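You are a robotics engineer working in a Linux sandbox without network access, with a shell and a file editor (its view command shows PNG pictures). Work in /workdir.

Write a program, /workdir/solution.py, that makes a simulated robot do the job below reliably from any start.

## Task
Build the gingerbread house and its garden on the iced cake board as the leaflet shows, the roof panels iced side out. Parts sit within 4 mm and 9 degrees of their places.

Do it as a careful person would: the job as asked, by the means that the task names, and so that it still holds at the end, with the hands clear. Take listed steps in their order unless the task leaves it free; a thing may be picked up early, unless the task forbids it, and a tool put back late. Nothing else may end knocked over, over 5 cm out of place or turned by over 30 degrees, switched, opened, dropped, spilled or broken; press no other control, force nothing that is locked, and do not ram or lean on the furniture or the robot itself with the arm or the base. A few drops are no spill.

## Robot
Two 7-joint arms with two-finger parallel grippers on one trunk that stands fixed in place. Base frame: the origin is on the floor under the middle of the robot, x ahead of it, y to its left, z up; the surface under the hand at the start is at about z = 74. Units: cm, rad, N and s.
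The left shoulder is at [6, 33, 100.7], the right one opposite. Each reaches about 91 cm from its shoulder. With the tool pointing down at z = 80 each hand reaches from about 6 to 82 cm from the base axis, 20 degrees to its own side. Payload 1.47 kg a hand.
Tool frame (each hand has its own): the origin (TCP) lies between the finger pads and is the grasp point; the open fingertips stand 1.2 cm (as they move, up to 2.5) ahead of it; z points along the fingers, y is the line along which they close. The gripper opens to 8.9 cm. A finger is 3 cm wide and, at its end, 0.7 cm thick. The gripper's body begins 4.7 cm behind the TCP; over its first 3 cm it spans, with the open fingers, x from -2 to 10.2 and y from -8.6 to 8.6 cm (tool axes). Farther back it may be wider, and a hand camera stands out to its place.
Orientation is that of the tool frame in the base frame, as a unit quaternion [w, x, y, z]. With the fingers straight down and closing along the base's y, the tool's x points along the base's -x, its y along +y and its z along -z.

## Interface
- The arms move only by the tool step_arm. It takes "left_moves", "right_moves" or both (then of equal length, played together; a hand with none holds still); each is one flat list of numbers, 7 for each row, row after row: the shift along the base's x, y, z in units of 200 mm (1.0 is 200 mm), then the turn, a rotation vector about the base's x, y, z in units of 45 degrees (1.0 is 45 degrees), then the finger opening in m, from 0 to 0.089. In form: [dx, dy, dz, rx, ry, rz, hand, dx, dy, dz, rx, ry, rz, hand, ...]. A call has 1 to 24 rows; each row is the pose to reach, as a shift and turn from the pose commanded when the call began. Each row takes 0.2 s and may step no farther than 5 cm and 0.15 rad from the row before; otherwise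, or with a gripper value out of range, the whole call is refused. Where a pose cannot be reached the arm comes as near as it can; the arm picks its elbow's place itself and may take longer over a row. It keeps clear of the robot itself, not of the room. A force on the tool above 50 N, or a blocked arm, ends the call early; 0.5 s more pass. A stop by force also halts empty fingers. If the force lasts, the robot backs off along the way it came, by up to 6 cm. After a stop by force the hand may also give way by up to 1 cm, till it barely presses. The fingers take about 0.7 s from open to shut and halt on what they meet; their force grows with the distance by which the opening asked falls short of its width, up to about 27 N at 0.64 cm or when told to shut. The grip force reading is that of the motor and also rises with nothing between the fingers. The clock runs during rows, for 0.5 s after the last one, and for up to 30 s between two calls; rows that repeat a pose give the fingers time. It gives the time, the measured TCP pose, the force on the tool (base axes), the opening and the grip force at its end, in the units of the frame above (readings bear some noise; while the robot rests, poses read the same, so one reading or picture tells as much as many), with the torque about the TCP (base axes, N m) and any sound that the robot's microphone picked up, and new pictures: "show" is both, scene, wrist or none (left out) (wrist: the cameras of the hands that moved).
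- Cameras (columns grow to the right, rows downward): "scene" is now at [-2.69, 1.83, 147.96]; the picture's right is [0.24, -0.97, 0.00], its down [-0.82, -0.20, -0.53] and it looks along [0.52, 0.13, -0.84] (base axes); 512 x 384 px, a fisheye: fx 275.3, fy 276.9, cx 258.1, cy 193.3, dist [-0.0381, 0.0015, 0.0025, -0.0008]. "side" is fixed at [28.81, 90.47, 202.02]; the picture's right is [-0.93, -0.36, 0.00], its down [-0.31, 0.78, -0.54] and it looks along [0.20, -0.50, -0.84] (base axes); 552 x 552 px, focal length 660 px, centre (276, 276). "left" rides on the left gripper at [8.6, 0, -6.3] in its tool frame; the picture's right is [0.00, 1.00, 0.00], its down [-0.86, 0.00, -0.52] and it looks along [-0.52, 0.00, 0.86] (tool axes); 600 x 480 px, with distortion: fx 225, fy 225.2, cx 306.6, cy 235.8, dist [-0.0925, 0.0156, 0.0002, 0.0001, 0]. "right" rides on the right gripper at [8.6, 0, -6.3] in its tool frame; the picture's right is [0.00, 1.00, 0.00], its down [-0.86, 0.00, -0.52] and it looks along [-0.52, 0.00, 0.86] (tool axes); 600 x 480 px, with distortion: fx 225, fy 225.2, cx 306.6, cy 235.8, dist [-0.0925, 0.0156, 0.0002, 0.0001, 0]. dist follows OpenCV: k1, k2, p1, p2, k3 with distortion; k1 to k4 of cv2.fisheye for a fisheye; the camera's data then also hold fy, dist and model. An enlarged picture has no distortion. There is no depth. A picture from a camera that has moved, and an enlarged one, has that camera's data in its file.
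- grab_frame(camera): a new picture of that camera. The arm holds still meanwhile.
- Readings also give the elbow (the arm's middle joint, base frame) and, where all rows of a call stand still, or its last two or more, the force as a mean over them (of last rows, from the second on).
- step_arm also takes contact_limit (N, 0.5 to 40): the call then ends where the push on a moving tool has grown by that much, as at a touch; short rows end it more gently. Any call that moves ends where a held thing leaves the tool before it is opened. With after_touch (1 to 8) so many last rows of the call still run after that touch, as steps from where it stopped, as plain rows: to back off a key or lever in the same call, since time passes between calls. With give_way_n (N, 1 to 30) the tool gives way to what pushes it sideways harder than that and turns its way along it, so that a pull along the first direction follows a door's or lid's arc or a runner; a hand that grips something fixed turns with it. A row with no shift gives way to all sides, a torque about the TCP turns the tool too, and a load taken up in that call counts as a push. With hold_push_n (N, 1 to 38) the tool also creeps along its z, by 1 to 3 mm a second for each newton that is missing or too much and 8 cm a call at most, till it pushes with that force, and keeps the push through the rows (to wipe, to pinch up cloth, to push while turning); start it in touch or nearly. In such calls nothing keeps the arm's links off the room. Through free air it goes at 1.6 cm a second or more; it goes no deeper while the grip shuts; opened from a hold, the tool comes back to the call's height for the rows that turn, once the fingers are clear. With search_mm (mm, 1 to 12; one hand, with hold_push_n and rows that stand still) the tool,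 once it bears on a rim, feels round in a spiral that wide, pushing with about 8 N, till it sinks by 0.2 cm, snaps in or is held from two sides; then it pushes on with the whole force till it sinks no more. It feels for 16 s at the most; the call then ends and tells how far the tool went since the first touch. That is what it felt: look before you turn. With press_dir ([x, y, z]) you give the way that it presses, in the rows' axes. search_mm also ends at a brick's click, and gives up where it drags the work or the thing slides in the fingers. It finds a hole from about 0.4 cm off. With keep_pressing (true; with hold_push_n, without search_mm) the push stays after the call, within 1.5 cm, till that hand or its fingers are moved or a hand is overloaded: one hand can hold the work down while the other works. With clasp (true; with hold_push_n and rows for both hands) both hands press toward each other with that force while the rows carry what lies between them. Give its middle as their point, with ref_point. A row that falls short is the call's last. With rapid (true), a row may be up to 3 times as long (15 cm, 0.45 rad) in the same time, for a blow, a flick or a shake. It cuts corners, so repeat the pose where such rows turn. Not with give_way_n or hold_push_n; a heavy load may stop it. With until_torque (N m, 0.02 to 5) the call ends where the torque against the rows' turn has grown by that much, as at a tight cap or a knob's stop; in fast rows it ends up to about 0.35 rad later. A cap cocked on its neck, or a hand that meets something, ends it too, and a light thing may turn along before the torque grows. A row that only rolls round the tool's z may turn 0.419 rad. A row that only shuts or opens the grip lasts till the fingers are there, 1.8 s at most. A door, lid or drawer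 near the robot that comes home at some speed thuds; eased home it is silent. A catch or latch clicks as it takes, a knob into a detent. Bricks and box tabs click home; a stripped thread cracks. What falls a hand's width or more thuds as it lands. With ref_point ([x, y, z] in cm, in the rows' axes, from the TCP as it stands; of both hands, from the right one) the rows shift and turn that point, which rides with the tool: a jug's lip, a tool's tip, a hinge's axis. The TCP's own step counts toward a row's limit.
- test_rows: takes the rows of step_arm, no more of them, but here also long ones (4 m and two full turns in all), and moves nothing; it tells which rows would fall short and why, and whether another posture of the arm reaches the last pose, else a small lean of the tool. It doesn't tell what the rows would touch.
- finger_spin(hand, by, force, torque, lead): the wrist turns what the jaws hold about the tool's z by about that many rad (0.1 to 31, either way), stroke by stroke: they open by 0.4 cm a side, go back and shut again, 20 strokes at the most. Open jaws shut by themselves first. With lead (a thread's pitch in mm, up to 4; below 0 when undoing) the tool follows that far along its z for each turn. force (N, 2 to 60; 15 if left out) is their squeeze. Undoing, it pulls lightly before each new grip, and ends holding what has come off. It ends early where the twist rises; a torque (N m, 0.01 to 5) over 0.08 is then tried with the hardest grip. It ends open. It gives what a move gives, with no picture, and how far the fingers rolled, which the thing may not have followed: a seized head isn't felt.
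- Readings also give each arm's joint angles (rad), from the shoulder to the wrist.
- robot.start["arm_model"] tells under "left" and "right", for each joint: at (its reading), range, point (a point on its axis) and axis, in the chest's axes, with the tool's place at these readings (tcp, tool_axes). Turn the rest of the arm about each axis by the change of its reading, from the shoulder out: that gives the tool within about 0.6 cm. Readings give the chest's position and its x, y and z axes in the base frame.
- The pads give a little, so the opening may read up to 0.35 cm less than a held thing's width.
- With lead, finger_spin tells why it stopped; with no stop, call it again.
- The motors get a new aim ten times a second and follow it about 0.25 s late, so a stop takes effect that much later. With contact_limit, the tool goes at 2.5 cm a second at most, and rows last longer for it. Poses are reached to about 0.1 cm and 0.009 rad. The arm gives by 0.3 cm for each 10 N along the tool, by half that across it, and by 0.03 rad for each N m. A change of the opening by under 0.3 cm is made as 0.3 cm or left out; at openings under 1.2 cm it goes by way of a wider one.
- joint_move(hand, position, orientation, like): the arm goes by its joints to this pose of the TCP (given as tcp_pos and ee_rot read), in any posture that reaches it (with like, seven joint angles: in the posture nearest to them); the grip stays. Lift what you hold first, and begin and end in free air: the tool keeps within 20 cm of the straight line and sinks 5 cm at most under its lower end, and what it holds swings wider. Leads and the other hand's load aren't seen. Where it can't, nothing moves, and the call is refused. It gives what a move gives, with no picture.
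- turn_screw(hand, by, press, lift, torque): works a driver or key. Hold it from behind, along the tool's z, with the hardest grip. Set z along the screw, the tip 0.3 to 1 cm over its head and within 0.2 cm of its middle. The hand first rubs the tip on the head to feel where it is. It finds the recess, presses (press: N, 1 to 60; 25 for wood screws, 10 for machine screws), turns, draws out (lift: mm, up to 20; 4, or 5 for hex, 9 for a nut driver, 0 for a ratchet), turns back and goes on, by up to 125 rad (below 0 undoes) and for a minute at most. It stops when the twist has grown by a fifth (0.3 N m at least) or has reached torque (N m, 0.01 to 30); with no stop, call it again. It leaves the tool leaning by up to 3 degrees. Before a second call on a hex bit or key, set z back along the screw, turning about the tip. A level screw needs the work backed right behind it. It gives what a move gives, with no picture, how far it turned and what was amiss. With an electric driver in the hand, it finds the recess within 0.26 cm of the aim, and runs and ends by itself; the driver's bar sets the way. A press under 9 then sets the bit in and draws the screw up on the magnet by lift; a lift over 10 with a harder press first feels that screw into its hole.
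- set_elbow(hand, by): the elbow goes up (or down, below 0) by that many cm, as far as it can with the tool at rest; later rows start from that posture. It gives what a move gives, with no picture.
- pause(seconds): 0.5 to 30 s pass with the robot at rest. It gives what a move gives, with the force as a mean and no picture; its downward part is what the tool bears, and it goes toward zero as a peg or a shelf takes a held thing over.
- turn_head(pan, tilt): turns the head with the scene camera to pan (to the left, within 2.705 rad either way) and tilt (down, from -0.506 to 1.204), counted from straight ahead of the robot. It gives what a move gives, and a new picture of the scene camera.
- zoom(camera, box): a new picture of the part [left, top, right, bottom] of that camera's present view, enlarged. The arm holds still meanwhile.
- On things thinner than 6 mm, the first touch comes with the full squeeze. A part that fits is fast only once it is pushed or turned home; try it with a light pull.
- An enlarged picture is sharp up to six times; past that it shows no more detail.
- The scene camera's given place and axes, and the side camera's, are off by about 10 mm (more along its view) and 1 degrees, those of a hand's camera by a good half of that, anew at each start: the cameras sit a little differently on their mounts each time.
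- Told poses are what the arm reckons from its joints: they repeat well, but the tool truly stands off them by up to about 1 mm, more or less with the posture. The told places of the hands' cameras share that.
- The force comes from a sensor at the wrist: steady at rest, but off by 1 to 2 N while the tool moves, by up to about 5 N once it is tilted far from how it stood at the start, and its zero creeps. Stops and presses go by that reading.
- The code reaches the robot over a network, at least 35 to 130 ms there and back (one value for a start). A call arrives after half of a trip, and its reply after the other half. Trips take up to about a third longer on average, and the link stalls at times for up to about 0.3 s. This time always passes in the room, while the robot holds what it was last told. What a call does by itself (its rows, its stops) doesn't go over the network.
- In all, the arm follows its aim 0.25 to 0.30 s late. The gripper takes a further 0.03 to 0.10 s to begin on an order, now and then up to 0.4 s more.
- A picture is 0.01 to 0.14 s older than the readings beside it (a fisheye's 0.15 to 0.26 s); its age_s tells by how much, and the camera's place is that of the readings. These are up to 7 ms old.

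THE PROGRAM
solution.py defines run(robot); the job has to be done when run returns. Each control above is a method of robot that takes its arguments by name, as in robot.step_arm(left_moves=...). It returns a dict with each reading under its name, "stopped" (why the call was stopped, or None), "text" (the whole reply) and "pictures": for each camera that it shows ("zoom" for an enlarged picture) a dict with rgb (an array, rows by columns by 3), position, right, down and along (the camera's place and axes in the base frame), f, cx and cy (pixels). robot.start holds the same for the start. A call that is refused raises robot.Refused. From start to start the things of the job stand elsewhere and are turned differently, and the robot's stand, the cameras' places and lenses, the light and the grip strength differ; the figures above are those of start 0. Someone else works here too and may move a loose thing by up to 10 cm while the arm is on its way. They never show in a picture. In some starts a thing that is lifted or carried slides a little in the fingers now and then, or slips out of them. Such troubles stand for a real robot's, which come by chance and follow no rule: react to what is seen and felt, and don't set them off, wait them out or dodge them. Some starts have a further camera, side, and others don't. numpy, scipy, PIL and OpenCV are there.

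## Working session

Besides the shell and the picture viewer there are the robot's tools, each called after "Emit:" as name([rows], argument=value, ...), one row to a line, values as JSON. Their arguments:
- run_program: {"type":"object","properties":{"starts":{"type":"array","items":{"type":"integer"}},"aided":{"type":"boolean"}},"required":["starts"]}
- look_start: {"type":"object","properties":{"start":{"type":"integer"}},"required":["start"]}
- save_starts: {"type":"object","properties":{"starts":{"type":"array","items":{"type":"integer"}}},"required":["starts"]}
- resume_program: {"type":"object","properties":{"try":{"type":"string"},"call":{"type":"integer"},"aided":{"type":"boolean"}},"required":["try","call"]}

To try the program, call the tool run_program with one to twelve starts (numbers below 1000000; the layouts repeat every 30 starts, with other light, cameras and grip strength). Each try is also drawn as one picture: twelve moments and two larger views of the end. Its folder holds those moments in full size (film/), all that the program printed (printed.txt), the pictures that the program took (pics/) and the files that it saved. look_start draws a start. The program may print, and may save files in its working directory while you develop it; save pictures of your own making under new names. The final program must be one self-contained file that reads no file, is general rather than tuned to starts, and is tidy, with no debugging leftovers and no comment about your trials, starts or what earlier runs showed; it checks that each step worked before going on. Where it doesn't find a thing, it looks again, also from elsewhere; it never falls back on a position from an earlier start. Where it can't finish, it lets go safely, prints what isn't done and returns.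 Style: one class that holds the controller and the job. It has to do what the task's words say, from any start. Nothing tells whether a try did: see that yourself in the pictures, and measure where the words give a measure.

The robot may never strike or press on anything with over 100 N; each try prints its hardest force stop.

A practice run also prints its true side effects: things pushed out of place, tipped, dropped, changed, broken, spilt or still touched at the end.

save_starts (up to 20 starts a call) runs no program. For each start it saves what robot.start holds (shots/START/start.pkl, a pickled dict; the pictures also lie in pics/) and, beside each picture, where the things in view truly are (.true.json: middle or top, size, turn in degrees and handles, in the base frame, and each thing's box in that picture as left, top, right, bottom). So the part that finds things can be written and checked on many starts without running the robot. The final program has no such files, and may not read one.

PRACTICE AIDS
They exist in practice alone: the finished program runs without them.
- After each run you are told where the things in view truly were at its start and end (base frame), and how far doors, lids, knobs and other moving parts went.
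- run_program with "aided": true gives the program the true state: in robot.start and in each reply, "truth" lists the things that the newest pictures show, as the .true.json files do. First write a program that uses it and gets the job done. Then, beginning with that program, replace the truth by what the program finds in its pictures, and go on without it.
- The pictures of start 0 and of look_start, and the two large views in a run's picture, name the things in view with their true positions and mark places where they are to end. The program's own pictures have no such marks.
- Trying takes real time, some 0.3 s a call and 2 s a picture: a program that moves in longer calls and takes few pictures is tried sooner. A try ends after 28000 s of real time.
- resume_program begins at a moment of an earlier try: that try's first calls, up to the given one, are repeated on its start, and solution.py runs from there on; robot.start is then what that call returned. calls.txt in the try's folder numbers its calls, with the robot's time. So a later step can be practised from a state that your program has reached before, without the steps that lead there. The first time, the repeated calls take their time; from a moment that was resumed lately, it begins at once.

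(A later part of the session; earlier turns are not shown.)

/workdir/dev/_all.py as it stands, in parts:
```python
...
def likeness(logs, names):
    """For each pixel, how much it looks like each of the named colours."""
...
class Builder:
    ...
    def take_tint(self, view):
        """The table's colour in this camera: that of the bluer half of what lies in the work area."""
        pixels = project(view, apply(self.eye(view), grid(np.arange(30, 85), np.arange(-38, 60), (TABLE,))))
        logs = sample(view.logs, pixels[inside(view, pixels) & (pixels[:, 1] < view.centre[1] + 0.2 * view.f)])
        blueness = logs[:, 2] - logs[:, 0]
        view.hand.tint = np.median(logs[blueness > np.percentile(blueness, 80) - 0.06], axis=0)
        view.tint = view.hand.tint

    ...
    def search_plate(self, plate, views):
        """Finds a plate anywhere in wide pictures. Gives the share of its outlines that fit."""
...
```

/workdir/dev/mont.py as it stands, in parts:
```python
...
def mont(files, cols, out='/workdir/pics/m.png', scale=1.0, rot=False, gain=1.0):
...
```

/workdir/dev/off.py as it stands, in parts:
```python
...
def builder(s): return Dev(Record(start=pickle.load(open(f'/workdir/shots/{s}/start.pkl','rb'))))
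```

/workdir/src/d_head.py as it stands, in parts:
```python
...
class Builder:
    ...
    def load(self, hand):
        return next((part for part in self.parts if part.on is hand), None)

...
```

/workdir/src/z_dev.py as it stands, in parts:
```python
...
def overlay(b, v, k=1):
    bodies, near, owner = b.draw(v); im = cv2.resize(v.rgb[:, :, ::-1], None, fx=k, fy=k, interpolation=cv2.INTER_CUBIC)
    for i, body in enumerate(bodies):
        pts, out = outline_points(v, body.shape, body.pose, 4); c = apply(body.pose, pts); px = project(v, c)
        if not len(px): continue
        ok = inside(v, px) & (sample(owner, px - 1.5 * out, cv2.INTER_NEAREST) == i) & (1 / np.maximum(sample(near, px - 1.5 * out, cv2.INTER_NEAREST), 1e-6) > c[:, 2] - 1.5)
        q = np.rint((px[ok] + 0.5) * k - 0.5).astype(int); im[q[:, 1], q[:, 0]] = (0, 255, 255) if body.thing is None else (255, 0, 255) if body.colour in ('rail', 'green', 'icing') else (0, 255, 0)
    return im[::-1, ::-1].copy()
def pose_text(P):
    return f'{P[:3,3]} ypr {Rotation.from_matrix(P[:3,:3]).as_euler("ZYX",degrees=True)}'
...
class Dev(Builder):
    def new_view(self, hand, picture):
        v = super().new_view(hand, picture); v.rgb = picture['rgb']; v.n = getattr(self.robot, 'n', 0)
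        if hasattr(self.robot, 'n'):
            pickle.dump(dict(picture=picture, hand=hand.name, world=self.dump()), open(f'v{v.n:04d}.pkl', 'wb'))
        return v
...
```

```bash
cd /workdir && cat dev/off.py; cat dev/build.py; sed -n 1,60p runs/048_start57/calls.txt | cut -c1-150; cat src/z_dev.py | head -110
```

```text
import pickle,glob,sys,os,time,json,zlib,types
_src=''.join(open(f).read() for f in sorted(glob.glob('/workdir/src/[a-y]_*.py')))+open('/workdir/src/z_dev.py').read().replace("LOG = open('log.txt', 'w')","import sys; LOG=sys.stdout")
open('/workdir/dev/_all.py','w').write(_src); exec(compile(_src,'/workdir/dev/_all.py','exec'))
from mont import mont
_st=pickle.load(open('/workdir/shots/0/start.pkl','rb'))
def rundir(r): return glob.glob(f'/workdir/runs/{r}*')[0]
def world(r,n):
    b=Dev(Record(start=_st)); b.restore(open(f'{rundir(r)}/c{n:04d}.pkl','rb').read()); return b
def seen(r,n,b=None):
    d=pickle.load(open(f'{rundir(r)}/v{n:04d}.pkl','rb'))
    if b is None: b=Dev(Record(start=_st)); b.restore(d['world'])
    keep=b.state; b.state=pickle.loads(zlib.decompress(d['world']))['state']
    v=b.new_view(getattr(b,d['hand']),d['picture']); v.n=n; v.state=b.state; b.state=keep
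    return b,v
def builder(s): return Dev(Record(start=pickle.load(open(f'/workdir/shots/{s}/start.pkl','rb'))))
"""build.py SCRIPTFILE [RUN CALL] -> solution.py with the dev harness;  build.py final [OUT]"""
import sys,glob,re
src=''.join(open(f).read() for f in sorted(glob.glob('/workdir/src/[a-y]_*.py')))
dest='/workdir/solution.py'
if sys.argv[1]=='final':
    out=''.join(l for l in src.splitlines(True) if not re.match(r'\s*(log|self\.mark)\(',l)).rstrip()+'\n'
    assert not re.search(r'\blog\("|self\.mark|self\.compare|pose_text|view\.n\b',out)
    if len(sys.argv)>2: dest=sys.argv[2]
else:
    out=src+open('/workdir/src/z_dev.py').read()+f"\nRESUME={(sys.argv[2],int(sys.argv[3])) if len(sys.argv)>2 else None!r}\n"+open(sys.argv[1]).read()
compile(out,'solution.py','exec'); open(dest,'w').write(out)
1 3.1 s joint_move
2 7.0 s joint_move
3 8.6 s step_arm
4 11.9 s step_arm
5 12.0 s zoom
6 15.0 s step_arm
7 15.0 s zoom
8 18.8 s step_arm
9 22.4 s step_arm
10 22.5 s zoom
11 23.8 s set_elbow
12 26.6 s step_arm
13 26.7 s zoom
14 55.2 s step_arm
15 57.4 s step_arm
16 57.5 s zoom
17 67.5 s step_arm
18 69.9 s step_arm
19 70.0 s zoom
20 74.9 s step_arm
21 75.0 s zoom
22 76.6 s set_elbow
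23 82.1 s step_arm
24 83.9 s step_arm
25 84.0 s zoom
26 89.9 s step_arm
27 90.7 s step_arm
28 90.8 s zoom
29 96.8 s step_arm
30 97.8 s step_arm
31 97.9 s zoom
32 105.4 s step_arm
33 105.5 s zoom
34 112.7 s joint_move
35 113.6 s joint_move
36 115.4 s step_arm
37 116.8 s step_arm
38 120.1 s step_arm
39 120.2 s zoom
40 123.4 s step_arm
41 123.5 s zoom
42 127.4 s step_arm
43 131.3 s step_arm
44 131.4 s zoom
45 132.6 s set_elbow
46 135.5 s step_arm
47 135.6 s zoom
48 153.2 s joint_move
49 154.1 s joint_move
50 156.5 s step_arm
51 158.2 s step_arm
52 161.7 s step_arm
53 161.8 s zoom
54 164.7 s step_arm
55 164.8 s zoom
56 168.8 s step_arm
57 172.9 s step_arm
58 172.9 s zoom
59 174.1 s set_elbow
60 177.2 s step_arm


# ======== development harness ========
import pickle, time, os, traceback, json
np.set_printoptions(suppress=True, linewidth=200, precision=2)
LOG = open('log.txt', 'w')
def log(*a):
    print(*a, file=LOG, flush=True)
TRACE = open('trace.pkl', 'wb') if LOG.name == 'log.txt' else None
class Counting:
    last = {}; owner = None
    def watch(s, truth):
        b = s.owner
        if not truth or b is None or b.board.local is None: return
        for i, p in enumerate(b.parts):
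            if not p.done or p.soft or b.held(b.board): s.last.pop(i, None); continue
            V = np.vstack([sh.verts for sh, _ in p.bodies]); c = apply(b.pose(p), (V.min(0) + V.max(0)) / 2)
            t = min((t for t in truth if p.name in t['name']), key=lambda t: norm(t['centre'] - c), default=None)
            if t is None or i not in s.last and norm(t['centre'] - c) > 1: continue
            now = np.array(t['centre']); n = sum(p.name in t['name'] for t in truth)
            if i in s.last and norm(now - s.last[i]) > 0.15 and (n == 2 or p.name == 'candy stick' or norm(now - s.last[i]) < 3): log(f'   #{s.n} MOVED {p.name} {i}', (now - s.last[i]) @ b.board.local[:3, :3])
            elif i in s.last: continue
            s.last[i] = now
    def __init__(s, robot, n=0): s.robot = robot; s.n = n; s.start = robot.start; s.Refused = robot.Refused; s.t = 0
    def __getattr__(s, name):
        def call(**k):
            r = getattr(s.robot, name)(**k); s.n += 1; s.t = r.get('t', s.t)
            if name != 'zoom':
                pickle.dump(dict(n=s.n, name=name, args=k, text=r.get('text'), state={a: b for a, b in r.items() if a not in ('pictures', 'text', 'arm_model')}), TRACE); TRACE.flush()
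            s.watch(r.get('truth'))
            if r.get('stopped'): log(f'   #{s.n} stopped:', r['stopped'][:90])
            for line in r.get('text', '').split('\n'):
                if any(w in line.lower() for w in ('sound', 'heard', 'microphone', 'short', 'slid')): log(f'   #{s.n} text:', line[:200])
            return r
        return call
def overlay(b, v, k=1):
    bodies, near, owner = b.draw(v); im = cv2.resize(v.rgb[:, :, ::-1], None, fx=k, fy=k, interpolation=cv2.INTER_CUBIC)
    for i, body in enumerate(bodies):
        pts, out = outline_points(v, body.shape, body.pose, 4); c = apply(body.pose, pts); px = project(v, c)
        if not len(px): continue
        ok = inside(v, px) & (sample(owner, px - 1.5 * out, cv2.INTER_NEAREST) == i) & (1 / np.maximum(sample(near, px - 1.5 * out, cv2.INTER_NEAREST), 1e-6) > c[:, 2] - 1.5)
        q = np.rint((px[ok] + 0.5) * k - 0.5).astype(int); im[q[:, 1], q[:, 0]] = (0, 255, 255) if body.thing is None else (255, 0, 255) if body.colour in ('rail', 'green', 'icing') else (0, 255, 0)
    return im[::-1, ::-1].copy()
def pose_text(P):
    return f'{P[:3,3]} ypr {Rotation.from_matrix(P[:3,:3]).as_euler("ZYX",degrees=True)}'
BOARD_OFF = np.zeros(3)
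class Dev(Builder):
    def new_view(self, hand, picture):
        v = super().new_view(hand, picture); v.rgb = picture['rgb']; v.n = getattr(self.robot, 'n', 0)
        if hasattr(self.robot, 'n'):
            pickle.dump(dict(picture=picture, hand=hand.name, world=self.dump()), open(f'v{v.n:04d}.pkl', 'wb'))
        return v
    def dump(self):
        d = {k: v for k, v in self.__dict__.items() if k not in ('robot', 'views')}
        d['state'] = {k: v for k, v in self.state.items() if k not in ('pictures', 'text', 'arm_model')}
        import zlib
        return zlib.compress(pickle.dumps(d), 1)
    def restore(self, blob):
        import zlib
        self.__dict__.update(pickle.loads(zlib.decompress(blob)))
        for t in self.parts:
            t.__dict__.update(vars(KINDS[t.name]))
            if not hasattr(t, 'stuck'): t.stuck = False
            if not hasattr(t, 'jams'): t.jams = 0
        if not hasattr(self, 'chance'):
            self.chance = np.random.default_rng(0); self.drawn = [(p, p.home) for p in self.drawn]
    def compare(self, thing):
        T = self.state.get('truth')
        if not T or 'gumdrop' in thing.name or 'rack' in thing.name or thing.local is None: return ''
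        V = np.vstack([sh.verts for sh, _ in thing.bodies]); P = self.pose(thing); c = apply(P, (V.min(0) + V.max(0)) / 2)
        t = min((t for t in T if thing.name in t['name']), key=lambda t: norm(t['centre'] - c), default=None)
        if t is None: return ''
        B = next((q for q in T if 'board' in q['name']), None); extra = ''
        if B is not None and hasattr(thing, 'place') and thing.on is self.board:
            yaw = heading(self.board.local[:3, 0]); yaw += (B['yaw'] - yaw + 90) % 180 - 90
            TB = frame(*B['centre'][:2], TABLE, yaw) @ shifted(np.eye(4), BOARD_OFF)
            extra = f" TRUE {apply(inv(TB), t['centre']) - apply(thing.place, (V.min(0) + V.max(0)) / 2)}"
        return extra + f" true-belief {(t['centre'] - c) @ P[:3, :3]} yaw {(t['yaw'] - heading(P[:3, 0]) + 90) % 180 - 90:.1f} tilt {t['tilt']}"
    def servo(self, hand, goal, within=0.05):
        n = self.robot.n; super().servo(hand, goal, within); log(f'   servo {self.robot.n - n}x', six_of(inv(goal) @ self.tool(hand)))
    def reconcile(self, hand, sightings):
        w = super().reconcile(hand, sightings); log('   mount', hand.name, len(sightings), hand.mount, round(w, 1), self.compare(self.board)); return w
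    def mark(self, name):
        open(f'c{self.robot.n:04d}.pkl', 'wb').write(self.dump())
        log(f'== #{self.robot.n} t={self.robot.t:.0f} cpu={time.process_time():.0f} real={time.time()-T0:.0f} {name}')
    def fit(self, thing, views, slack, reach):
        before = thing.local; s = super().fit(thing, views, slack, reach)
        if not getattr(self, 'quiet', 0): log(f'   fit {thing.name} v{[v.n for v in views]} reach {reach} support {s:.2f} moved {six_of(inv(before) @ thing.local)}', self.compare(thing))
        if hasattr(self.robot, 'n'): cv2.imwrite(f'v{views[-1].n:04d}.jpg', overlay(self, views[-1]))
        return s
T0 = time.time()
def run(robot):
    b = Dev.__new__(Dev) if RESUME else Dev(Counting(robot))
    if RESUME:
        state = robot.start; b.robot = Counting(robot)
        base = f'/workdir/runs/{RESUME[0]}/%s{RESUME[1]:04d}.pkl'
        b.restore(open(base % 'c', 'rb').read() if os.path.exists(base % 'c') else pickle.load(open(base % 'v', 'rb'))['world']); b.robot.n = RESUME[1]
        if 'left_tcp_pos' in state: b.state = state
    b.robot.owner = b
    try:
        script(b)
    except Exception:
        log(traceback.format_exc()); print(traceback.format_exc()[-300:])
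    b.mark('end')
```

```bash
cd /workdir && cat src/e_move.py; awk 'NR>=215 && NR<=300' runs/048_start52/calls.txt | cut -c1-130
```

```text
    # ------------------------------------------------------------ what the arms can do

    @staticmethod
    def wrist(hand, pose):
        """The arm at one or many tool poses, with its elbow up.

        Of the tool, pitch counts from straight up, bend from the forearm, and skew out of the arm's plane.
        """
        x, y, axis, tcp = np.moveaxis(pose[..., :3, :], -1, 0)
        flange = tcp - 24.7 * axis
        outward = unit((flange - hand.shoulder) * (1, 1, 0))
        offset = unit(np.cross(np.cross(outward, (0, 0, 1)), axis))
        centre = flange - 7.6 * offset
        span = centre - hand.shoulder
        stretch, apart = norm(span, axis=-1), dot(span, outward)
        forearm = np.arctan2(apart, span[..., 2]) + np.arccos(np.clip((stretch ** 2 + 347) / (70.2 * stretch), -1, 1))
        pitch = np.degrees(np.arctan2(dot(axis, outward), axis[..., 2])) % 360
        return Record(flange=flange, centre=centre, outward=outward, stretch=stretch, apart=apart, pitch=pitch,
                      bend=pitch - np.degrees(forearm) - 12.75,
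                      skew=abs(np.degrees(np.arcsin(np.cross(outward, axis)[..., 2]))),
                      twist=np.degrees(np.arctan2(-dot(offset, y), dot(offset, x))))

    def strain(self, hand, pose):
        """How awkward a tool pose is for an arm; infinite where it is out of reach."""
        wrist = self.wrist(hand, pose)
        trunk = hand.shoulder[:2] * [(1, 0), (1, -1)]
        room = norm(wrist.flange[..., None, :2] - trunk, axis=-1).min(-1)
        excess = [(wrist.stretch - 59) / 2.5, (27 - wrist.apart) / 5, (abs(wrist.twist) - 115) / 20,
                  (wrist.pitch - 205) / 20, (15 + wrist.skew / 2 - wrist.bend) / 15, (wrist.skew - 35) / 15,
                  (29 - room) / 4]
        reached = ((wrist.stretch < 64) & (wrist.apart > 17) & (abs(wrist.twist) < 162) & (wrist.pitch < 235)
                   & (wrist.bend > -25) & (wrist.skew < 10 + 1.6 * np.maximum(wrist.bend, 0)) & (room > 22))
        return np.where(reached, np.sum(np.maximum(excess, 0) ** 2, axis=0), np.inf)

    def arm_points(self, hand, pose):
        """Points under the wrist and the forearm. A skewed wrist is less well known, and gets more room."""
        wrist = self.wrist(hand, pose)
        back = 9 * unit(hand.shoulder + (0, 0, 14) - wrist.centre)
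        centres = [wrist.flange + 5 * pose[:3, 2], wrist.flange, (wrist.flange + wrist.centre) / 2,
                   wrist.centre, wrist.centre + back, wrist.centre + 2 * back]
        spread = grid(*[np.linspace(-0.7, 0.7, 5)] * 2)
        shell = np.column_stack([spread, -np.sqrt(1 - np.sum(spread ** 2, axis=1))])
        return (np.array(centres)[:, None] + (6.3 + wrist.skew / 15) * shell).reshape(-1, 3)

    def within_reach(self, hand, pose):
        """The pose, drawn in towards the shoulder as far as the arm needs."""
        while (wrist := self.wrist(hand, pose)).stretch > 63.5:
            pose = shifted(pose, -0.5 * wrist.outward)
        return pose

    def shaft(self, hand, pose, rise):
        """The way up from a pose. It bends towards the shoulder where the arm is at full stretch."""
        drift = norm((self.within_reach(hand, raised(pose, rise)) - pose)[:2, 3])
        return [self.within_reach(hand, raised(pose, step)) for step in np.linspace(0, rise, int(drift / 0.9) + 2)[1:]]

    def crowding(self, hand, pose, gap, relief, fingers=True):
        """How close the hand comes to other things; infinite where it would touch them, there or on its way down."""
        tips, body = (apply(pose, points) for points in hand_skin(gap))
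        if (self.headroom(relief.tight, body) < 0.3 or self.headroom(relief.wide, self.arm_points(hand, pose)) < 0.5
                or fingers and self.headroom(relief.for_tips, tips) < 0.05):
            return np.inf
        for above in self.shaft(hand, pose, 16):
            drift = (above - pose)[:3, 3] * (1, 1, 0)
            points = apply(shifted(above, 0.7 * unit(drift)), np.vstack(hand_skin(gap)))
            if drift.any() and self.headroom(relief.tight, points) < 1.5:
                return np.inf
        return (2 * np.clip(1.5 - self.headroom(relief.wide, body), 0, 1.5)
                + fingers * np.clip(-self.headroom(relief.wide, tips), 0, 1))

    # ------------------------------------------------------------ moving

    def play(self, hand, start, poses, **options):
        """Sends tool poses as rows, counted from start. Tells whether something stopped them."""
        for first in range(0, len(poses), 24):
            rows = [[*(pose[:3, 3] - start[:3, 3]) / 20, *six_of(pose @ inv(start))[3:] / 45, hand.gap / 100]
                    for pose in poses[first:first + 24]]
            self.state = self.robot.step_arm(**{f"{hand.name}_moves": np.ravel(rows).tolist()}, **options)
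            self.check_load(hand)
            if self.state["stopped"]:
                return True
            start = poses[first:first + 24][-1]
        return False

    def check_load(self, hand):
        """Makes sure that a held part is still between the fingers."""
        part = self.load(hand)
        if part is None:
            return
        slack = self.grip_force(hand) < 1 and self.opening(hand) < hand.gap + 0.07
        if "left the tool" in (self.state["stopped"] or "") or (slack if part.soft else self.opening(hand) < 0.3):
            self.lose(part)
            self.grip(hand, 3.0)
            raise Trouble(f"the {part.name} has slipped out of the fingers")

    def between(self, hand, start, goal, shares):
        """Poses from start to goal, turned the way round that the last joint allows."""
        swing = unit(np.cross(start[:3, 2], goal[:3, 2])) * angle_between(start[:3, 2], goal[:3, 2])
        wanted = self.wrist(hand, goal).twist - self.wrist(hand, start).twist
        spin = heading((inv(nudge(np.r_[0, 0, 0, swing]) @ start) @ goal)[:3, 0])
        if abs(spin) > 20:
            spin = wanted + wrap(spin - wanted)
        shift = goal[:3, 3] - start[:3, 3]
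        poses = []
        for share in shares(norm(shift), np.hypot(norm(swing), spin)):
            pose = nudge(np.r_[0, 0, 0, share * swing]) @ start @ frame(yaw=share * spin)
            pose[:3, 3] = start[:3, 3] + share * shift
            poses.append(pose)
        return poses

    def glide(self, hand, *goals, stride=4.0, rest=0, **options):
        """Moves straight from goal to goal, easing in and out. Tells whether something stopped it."""
        def eased(distance, turn):
            count = int(np.ceil(1.5 * max(distance / stride, turn / 7.2))) + (distance > 0.5)
            share = np.arange(1, count + 1) / max(count, 1)
            return share * share * (3 - 2 * share)

        start = self.tool(hand)
        poses = []
        for origin, goal in zip((start, *goals), goals):
            poses += self.between(hand, origin, goal, eased)
        return self.play(hand, start, poses + [goals[-1]] * rest, **options)

    def feel(self, hand, goal, limit, step):
        """Goes slowly to a pose, in pieces that each aim anew, till it meets a force. Tells whether it did."""
        def even(distance, turn):
            count = max(1, int(np.ceil(max(distance / step, turn / 2))))
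            return np.arange(1, count + 1) / count

        line = self.between(hand, self.tool(hand), goal, even)
        for first in range(0, len(line), 16):
            start = self.tool(hand)
            poses = self.between(hand, start, line[first:first + 16][-1], even)
            if self.play(hand, start, poses + poses[-1:], contact_limit=limit):
                return True
        return False

    def servo(self, hand, goal, within=0.05):
        """Brings the tool to a pose close by, as exactly as it reads."""
        for _ in range(3):
            self.glide(hand, goal, rest=2)
            miss = six_of(inv(goal) @ self.tool(hand))
            if norm(miss[:2]) < within and norm(miss[3:]) < 8 * within:
                break

    def lift(self, hand, height, **options):
        return self.glide(hand, self.within_reach(hand, raised(self.tool(hand), height)), **options)

    def grip(self, hand, gap):
        hand.gap = gap
        self.play(hand, np.eye(4), [np.eye(4)] * 2)
        return self.opening(hand)

    def fold(self, hand, pose):
        """Goes by the joints to a pose high over the table, with the elbow up and the wrist unwound."""
        wrist = self.wrist(hand, pose)
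        like = np.radians([-hand.side * heading(wrist.outward), -10, 0, 125, 0, wrist.bend, -hand.side * wrist.twist])
        x, y, z, w = Rotation.from_matrix(pose[:3, :3]).as_quat()
        self.state = self.robot.joint_move(hand=hand.name, position=pose[:3, 3].tolist(), orientation=[w, x, y, z],
                                           like=like.tolist())

    def travel(self, hand, goal, rest=0):
        """Takes the hand, with its load, over everything to a pose in free air."""
        if self.busy is not hand:
            self.withdraw()
            self.busy = hand
        relief = self.relief()
        part = self.load(hand)
        load = [apply(part.local, skin(shape)) for shape, _ in part.bodies] if part else []
        points = np.vstack(hand_skin(hand.gap))

        def clear(pose):
            sagged = [apply(raised(pose, -2.5), body) for body in load]
            moving = np.vstack([apply(pose, points), self.arm_points(hand, pose), *sagged])
            return self.headroom(relief.wide, moving) > 1.5

        def even(distance, turn):
            return np.linspace(0, 1, int(max(distance / 2, turn / 10)) + 2)

        def lifted(pose, height):
            return self.shaft(hand, pose, max(0, height - pose[2, 3]))

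        for _ in range(2):
            if abs(self.state[f"{hand.name}_joint angles"][2]) > 0.5:
                self.state = self.robot.set_elbow(hand=hand.name, by=15)
            start = self.tool(hand)
            for height in np.arange(min(start[2, 3], goal[2, 3]), 118, 2.0):
                up, down = lifted(start, height), lifted(goal, height)[::-1]
                way = self.between(hand, up[-1], down[0], even)
                wrists = self.wrist(hand, np.array(way))
                if np.all(wrists.skew < 12 + 2 * np.maximum(wrists.bend, 0)) and all(map(clear, way)):
                    break
            if self.glide(hand, *up, *down, goal, stride=3.0 if load else 4.5, rest=rest):
                raise Trouble(f"the {hand.name} hand was stopped on its way")
            miss = six_of(inv(goal) @ self.tool(hand))
            if norm(miss[:3]) < 0.6 and norm(miss[3:]) < 3:
                return
            self.glide(hand, *lifted(self.tool(hand), 106))
            self.fold(hand, hand.rest)
        raise Trouble(f"the {hand.name} hand did not get where it should")

    def withdraw(self):
        """Takes the working hand back to its rest, out of the other one's way."""
        if self.busy is not None:
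            self.travel(self.busy, self.busy.rest)
            self.busy = None
215 547.3 s zoom
216 556.7 s step_arm
217 559.4 s step_arm
218 559.5 s zoom
219 561.0 s step_arm
220 563.8 s step_arm
221 564.8 s step_arm
222 566.6 s step_arm
223 576.1 s step_arm
224 579.6 s step_arm
225 579.7 s zoom
226 585.3 s step_arm
227 588.6 s step_arm
228 588.7 s zoom
229 594.3 s step_arm
230 596.2 s step_arm
231 596.3 s zoom
232 604.7 s step_arm
233 607.5 s step_arm
234 607.5 s zoom
235 609.1 s step_arm
236 612.0 s step_arm
237 613.0 s step_arm
238 614.8 s step_arm
239 623.6 s step_arm
240 627.2 s step_arm
241 627.3 s zoom
242 632.9 s step_arm
243 636.3 s step_arm
244 636.3 s zoom
245 642.0 s step_arm
246 644.0 s step_arm
247 644.0 s zoom
248 653.6 s step_arm
249 656.4 s step_arm
250 656.5 s zoom
251 658.1 s step_arm
252 661.5 s step_arm
253 663.2 s step_arm
254 669.0 s step_arm
255 671.0 s step_arm
256 681.2 s step_arm
257 685.1 s step_arm
258 685.1 s zoom
259 690.7 s step_arm
260 694.0 s step_arm
261 694.1 s zoom
262 699.6 s step_arm
263 701.6 s step_arm
264 701.6 s zoom
265 712.2 s step_arm
266 714.8 s step_arm
267 714.8 s zoom
268 726.8 s step_arm
269 728.0 s step_arm
270 728.0 s zoom
271 733.5 s step_arm
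272 734.9 s step_arm
273 735.0 s zoom
274 740.6 s step_arm
275 743.1 s step_arm
276 743.2 s zoom
277 754.7 s step_arm
278 759.5 s step_arm
279 759.5 s zoom
280 765.2 s step_arm
281 768.6 s step_arm
282 768.7 s zoom
283 773.2 s step_arm
284 773.3 s zoom
285 782.6 s step_arm
286 785.5 s step_arm
287 785.5 s zoom
288 792.6 s step_arm
289 792.6 s zoom
290 797.2 s step_arm
291 797.2 s zoom
292 798.9 s set_elbow
293 804.3 s step_arm
294 809.3 s step_arm
295 809.4 s zoom
296 818.7 s step_arm
297 824.1 s step_arm
298 826.0 s step_arm
299 826.1 s zoom
300 831.9 s step_arm
```

```bash
cd /workdir && cat dev/mont.py; sed -n 165,215p runs/048_start52/calls.txt | tr '\n' ';'; ls runs/048_start52/pics | grep png | sed -n 50,100p | tr '\n' ' '; cat runs/048_start57/pics/006_zoom.json; cd dev; python - <<'E'
import cv2,numpy as np
ims=[cv2.imread(f'/workdir/runs/048_start57/pics/{n:03d}_zoom.png') for n in (6,9,13,16,36,40)]
print([i.shape for i in ims])
ims=[cv2.resize(i[::-1,::-1],(600,480)) for i in ims]
cv2.imwrite('/tmp/m.png',np.vstack([np.hstack(ims[:3]),np.hstack(ims[3:])]))
E
```

```text
import sys, cv2, numpy as np
def mont(files, cols, out='/workdir/pics/m.png', scale=1.0, rot=False, gain=1.0):
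    ims=[cv2.imread(f) if isinstance(f,str) else f for f in files]
    if rot: ims=[cv2.rotate(i,cv2.ROTATE_180) for i in ims]
    h=max(i.shape[0] for i in ims); w=max(i.shape[1] for i in ims)
    rows=(len(ims)+cols-1)//cols
    M=np.zeros((rows*h,cols*w,3),np.uint8)
    for k,i in enumerate(ims):
        M[(k//cols)*h:(k//cols)*h+i.shape[0],(k%cols)*w:(k%cols)*w+i.shape[1]]=i
    if scale!=1: M=cv2.resize(M,None,fx=scale,fy=scale,interpolation=cv2.INTER_AREA if scale<1 else cv2.INTER_CUBIC)
    if gain!=1: M=np.clip(M*gain,0,255).astype(np.uint8)
    cv2.imwrite(out,M)
if __name__=='__main__':
    import argparse
    a=argparse.ArgumentParser(); a.add_argument('files',nargs='+'); a.add_argument('-c',type=int,default=2); a.add_argument('-s',type=float,default=1); a.add_argument('-r',action='store_true'); a.add_argument('-g',type=float,default=1); a.add_argument('-o',default='/workdir/pics/m.png')
    a=a.parse_args(); mont(a.files,a.c,a.o,a.s,a.r,a.g)
165 416.3 s step_arm;166 416.3 s zoom;167 419.3 s step_arm;168 420.5 s step_arm;169 424.5 s step_arm;170 428.5 s step_arm;171 432.4 s step_arm;172 433.8 s step_arm;173 435.0 s step_arm;174 437.6 s step_arm;175 439.1 s step_arm;176 439.2 s zoom;177 441.0 s set_elbow;178 445.2 s step_arm;179 445.2 s zoom;180 446.9 s step_arm;181 450.3 s step_arm;182 451.5 s step_arm;183 452.7 s step_arm;184 454.2 s step_arm;185 456.2 s step_arm;186 457.6 s step_arm;187 463.5 s step_arm;188 464.5 s step_arm;189 464.5 s zoom;190 474.7 s step_arm;191 477.4 s step_arm;192 477.5 s zoom;193 483.1 s step_arm;194 485.8 s step_arm;195 485.9 s zoom;196 491.4 s step_arm;197 494.2 s step_arm;198 494.2 s zoom;199 506.0 s step_arm;200 508.8 s step_arm;201 508.9 s zoom;202 510.6 s step_arm;203 511.7 s step_arm;204 514.2 s step_arm;205 515.2 s step_arm;206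 517.4 s step_arm;207 526.9 s step_arm;208 530.5 s step_arm;209 530.5 s zoom;210 536.0 s step_arm;211 538.6 s step_arm;212 538.7 s zoom;213 544.3 s step_arm;214 547.3 s step_arm;215 547.3 s zoom;265_zoom.png 269_zoom.png 272_zoom.png 279_zoom.png 283_zoom.png 286_zoom.png 289_zoom.png 298_zoom.png 301_zoom.png 304_zoom.png 308_zoom.png 311_zoom.png 314_zoom.png 317_zoom.png 321_zoom.png 324_zoom.png 326_zoom.png 329_zoom.png 331_zoom.png 334_zoom.png 338_zoom.png 342_zoom.png 346_zoom.png 349_zoom.png 352_zoom.png 354_zoom.png 357_zoom.png 359_zoom.png 364_zoom.png 368_zoom.png 370_zoom.png 373_zoom.png 375_zoom.png 378_zoom.png 380_zoom.png 383_zoom.png 385_zoom.png 388_zoom.png 391_zoom.png 394_zoom.png 397_zoom.png 400_zoom.png 404_zoom.png 407_zoom.png 410_zoom.png 412_zoom.png 414_zoom.png 416_zoom.png 419_zoom.png 421_zoom.png 423_zoom.png {"position": [53.29, -18.64, 110.0], "right": [0.2931, -0.9561, -0.0043], "down": [-0.8558, -0.2643, 0.4447], "along": [-0.4263, -0.1267, -0.8957], "f": 195.4, "cx": 307.3, "cy": 235.7, "age_s": 0.041}[(479, 600, 3), (479, 600, 3), (479, 600, 3), (479, 600, 3), (479, 600, 3), (479, 600, 3)]
```

View /tmp/m.png

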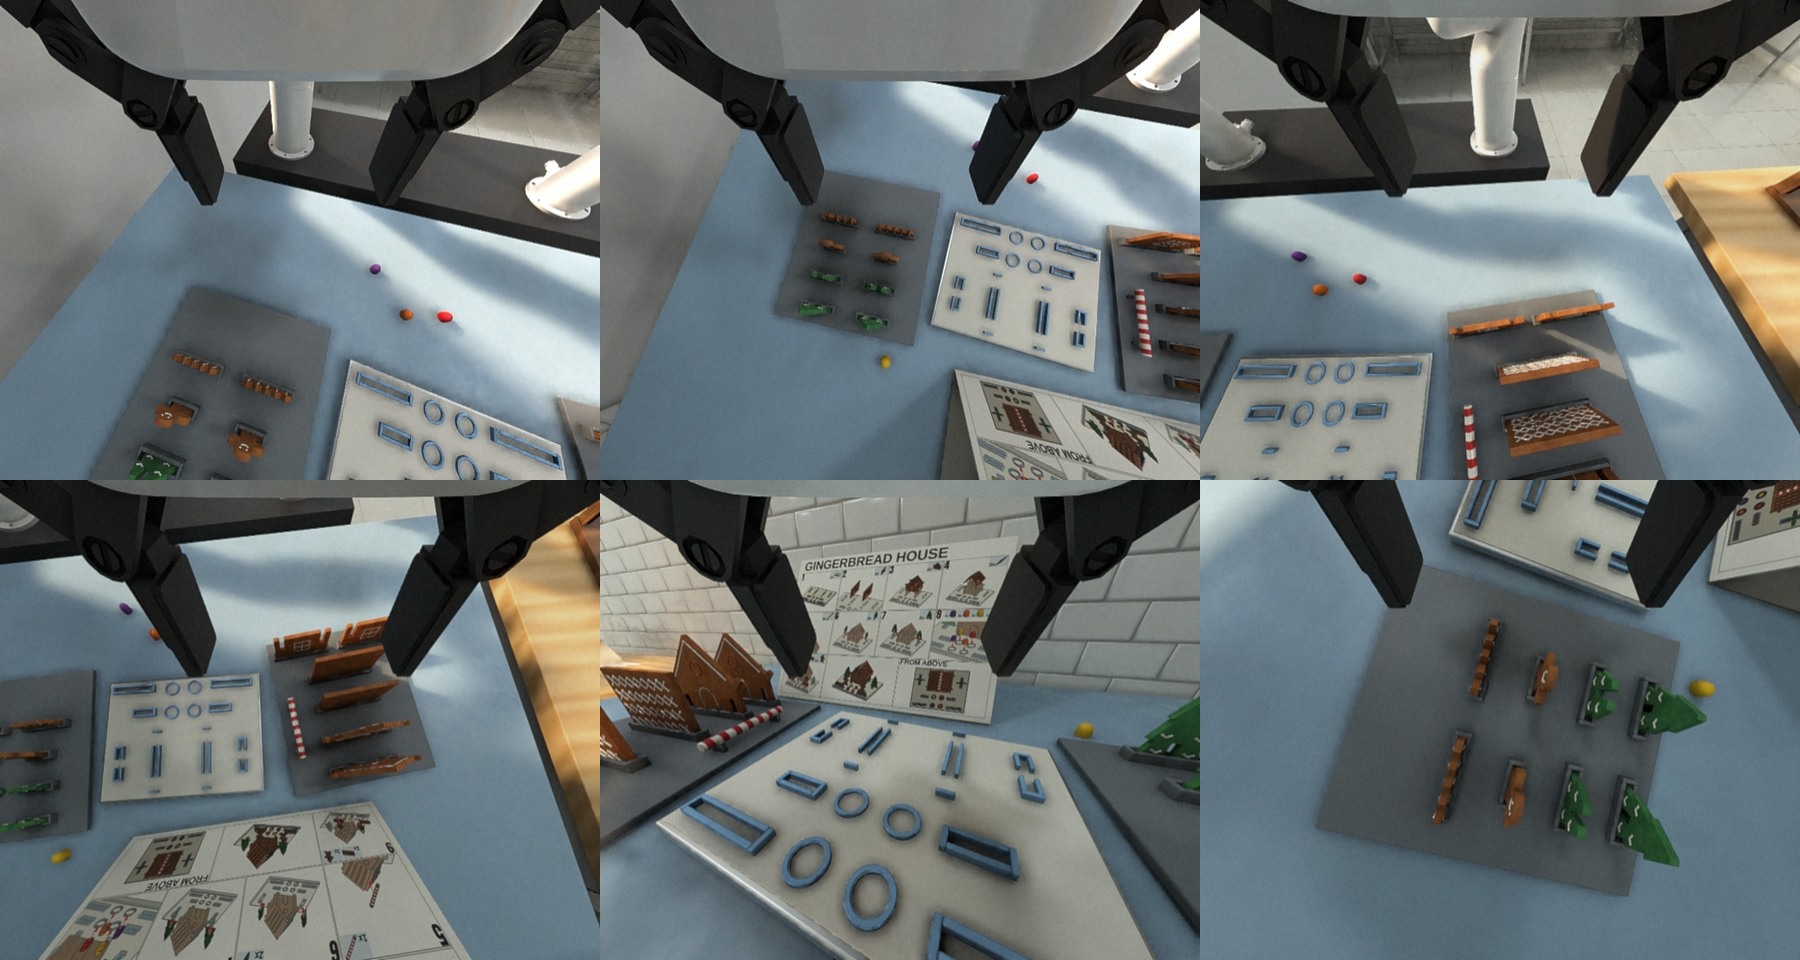

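```bash
cd /workdir/dev && cat > t80.py <<'E'
from off import *
def views_of(b, run, ns, hands):
    out=[]
    for n,h in zip(ns,hands):
        p=json.load(open(f'/workdir/runs/{run}/pics/{n:03d}_zoom.json')); p['rgb']=cv2.imread(f'/workdir/runs/{run}/pics/{n:03d}_zoom.png')[:,:,::-1].copy()
        v=b.new_view(getattr(b,h),p); v.n=n; b.take_tint(v); out.append(v)
    return out
if __name__=='__main__':
    b=builder(0)
    vs=views_of(b,'048_start57',(6,9,13,16),('right','right','left','left'))
    for v in vs: print(v.tint)
    for pl in b.plates:
        t=time.time(); s=b.search_plate(pl,vs); print(pl.name,s,pose_text(pl.local),time.time()-t)
    ims=[overlay(b,v) for v in vs]
    names = ["table", "icing", "rack", "brown", "green"]
    for v in vs[2:]:
        L=likeness(v.logs-v.tint,names); im=np.uint8(np.clip(L@np.array([[255,100,0],[255,255,255],[120,120,120],[0,80,200],[0,200,0]]),0,255)); ims.append(im[::-1,::-1].copy())
    mont(ims,3,'/tmp/m.png',0.85)
E
python t80.py; grep -n "COLOURS = " -A8 ../src/b_models.py
```

```text
[4.85 5.01 5.11]
[4.73 4.89 4.99]
[4.73 4.9  5.  ]
[4.57 4.76 4.86]
   fit board v[6] reach 2.0 support 0.99 moved [-0.81 -0.02 -0.49  0.12 -0.33 -1.12] 
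   fit board v[9] reach 2.0 support 0.90 moved [-0.61  0.19 -0.75  0.32 -0.22 -1.21] 
   fit board v[13] reach 2.0 support 0.99 moved [-0.61  0.32  0.65 -0.14  0.09 -1.62] 
   fit board v[16] reach 2.0 support 0.94 moved [-0.63  0.06  0.85 -0.17  0.08 -1.65] 
   fit board v[9] reach 2.0 support 0.22 moved [ 0.13 -1.09 -0.66 -0.08  0.11  2.18] 
   fit board v[16] reach 2.0 support 0.31 moved [ 0.18 -1.08  0.88  0.09 -0.21  2.27] 
board 0.9901960784313726 [65.34  4.6  74.  ] ypr [-93.62   0.     0.  ] 4.30796480178833
   fit house rack v[6] reach 2.0 support 0.37 moved [-0.46 -0.25 -0.74  1.01 -0.98 -1.37] 
   fit house rack v[9] reach 2.0 support 0.25 moved [-0.16 -0.07 -0.85  0.25 -0.22 -1.47] 
   fit house rack v[6] reach 2.0 support 0.33 moved [ 0.38  0.23 -0.63 -0.36 -0.13  2.51] 
   fit house rack v[9] reach 2.0 support 0.27 moved [ 0.16  0.08 -0.87 -0.39  0.31  2.51] 
house rack 0.3716216216216216 [ 64.74 -25.55  74.  ] ypr [-89.38   0.     0.  ] 4.3131866455078125
   fit garden rack v[6] reach 2.0 support 0.60 moved [-0.4  -0.29 -0.22  0.64 -0.27 -1.52] 
   fit garden rack v[9] reach 2.0 support 0.67 moved [-0.31 -0.16 -0.33 -0.48  0.18 -1.56] 
   fit garden rack v[6] reach 2.0 support 0.04 moved [ 0.32 -0.57 -0.11 -0.06  0.02  1.04] 
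   fit garden rack v[9] reach 2.0 support 0.18 moved [ 0.61 -0.38  0.19 -0.22  0.11 -1.35] 
garden rack 0.6701030927835051 [ 64.83 -25.69  74.  ] ypr [-89.56   0.     0.  ] 5.75127100944519
11:COLOURS = {name: np.float32(logs) for name, logs in {
12-    "table": (0.0, 0.0, 0.0), "icing": (0.4, 0.25, 0.1), "rail": (-0.25, -0.2, -0.15),
13-    "rack": (-0.32, -0.42, -0.48), "brown": (-0.3, -0.82, -1.25), "green": (-0.93, -0.64, -1.09),
14-    "red": (-0.05, -1.02, -1.05), "orange": (0.07, -0.53, -1.09), "yellow": (0.15, -0.15, -1.12),
15-    "purple": (-0.43, -1.0, -0.47)}.items()}
16-
17-
18-def block(x, y, z, pose=np.eye(4)):
19-    """A box between the given bounds."""
```

View /tmp/m.png

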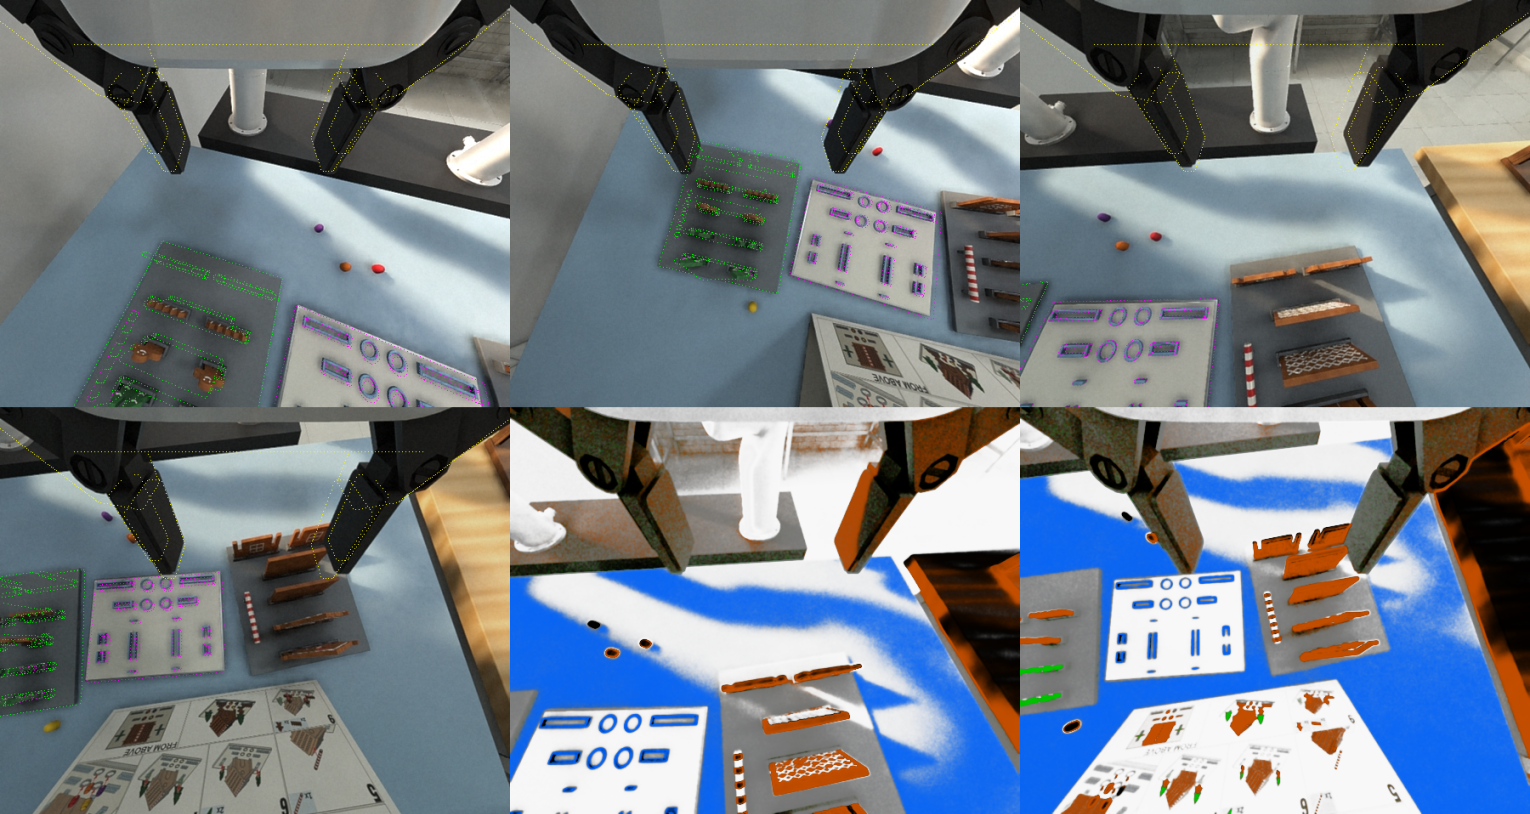

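```bash
cd /workdir/dev && cat > t81.py <<'E'
import glob,re,sys,cv2,json
from mont import mont
def zooms(run):
    calls=[int(l.split()[0]) for l in open(f'/workdir/runs/{run}/calls.txt') if 'zoom' in l]
    pics=sorted(glob.glob(f'/workdir/runs/{run}/pics/*_zoom.png'),key=lambda f:int(re.search(r'(\d+)_zoom',f).group(1)))
    return calls,pics
if __name__=='__main__':
    run=sys.argv[1]; calls,pics=zooms(run); print(len(calls),len(pics))
    d=dict(zip(calls,pics)); ims=[]
    for n in map(int,sys.argv[2:]):
        im=cv2.resize(cv2.imread(d[n]),(600,480))[::-1,::-1].copy(); cv2.putText(im,str(n),(5,25),0,0.9,(0,255,255),2); ims.append(im); print(n,d[n][-14:],json.load(open(d[n][:-3]+'json'))['position'])
    mont(ims,4,'/tmp/m.png',0.7)
E
python t81.py 048_start52 179 189 192 195 198 201 209 212 215 218 225 228 231 234 241 244 247 250 258 261
```

```text
196 196
179 s/211_zoom.png [72.16, 30.02, 98.91]
189 s/222_zoom.png [73.74, 41.0, 112.17]
192 s/226_zoom.png [55.42, 54.5, 95.43]
195 s/229_zoom.png [69.1, 37.86, 108.03]
198 s/232_zoom.png [58.16, 19.21, 95.37]
201 s/236_zoom.png [78.15, 38.44, 93.73]
209 s/244_zoom.png [55.27, 54.81, 95.39]
212 s/248_zoom.png [73.98, 43.89, 108.02]
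215 s/251_zoom.png [58.11, 19.43, 95.35]
218 s/254_zoom.png [78.44, 38.41, 93.53]
225 s/262_zoom.png [55.37, 54.76, 95.36]
228 s/265_zoom.png [78.44, 35.1, 108.0]
231 s/269_zoom.png [58.26, 19.34, 95.44]
234 s/272_zoom.png [78.9, 38.27, 93.32]
241 s/279_zoom.png [55.43, 54.79, 95.33]
244 s/283_zoom.png [78.65, 35.17, 108.06]
247 s/286_zoom.png [58.33, 19.49, 95.35]
250 s/289_zoom.png [79.05, 38.35, 93.23]
258 s/298_zoom.png [55.6, 54.83, 95.44]
261 s/301_zoom.png [78.79, 35.14, 107.93]
```

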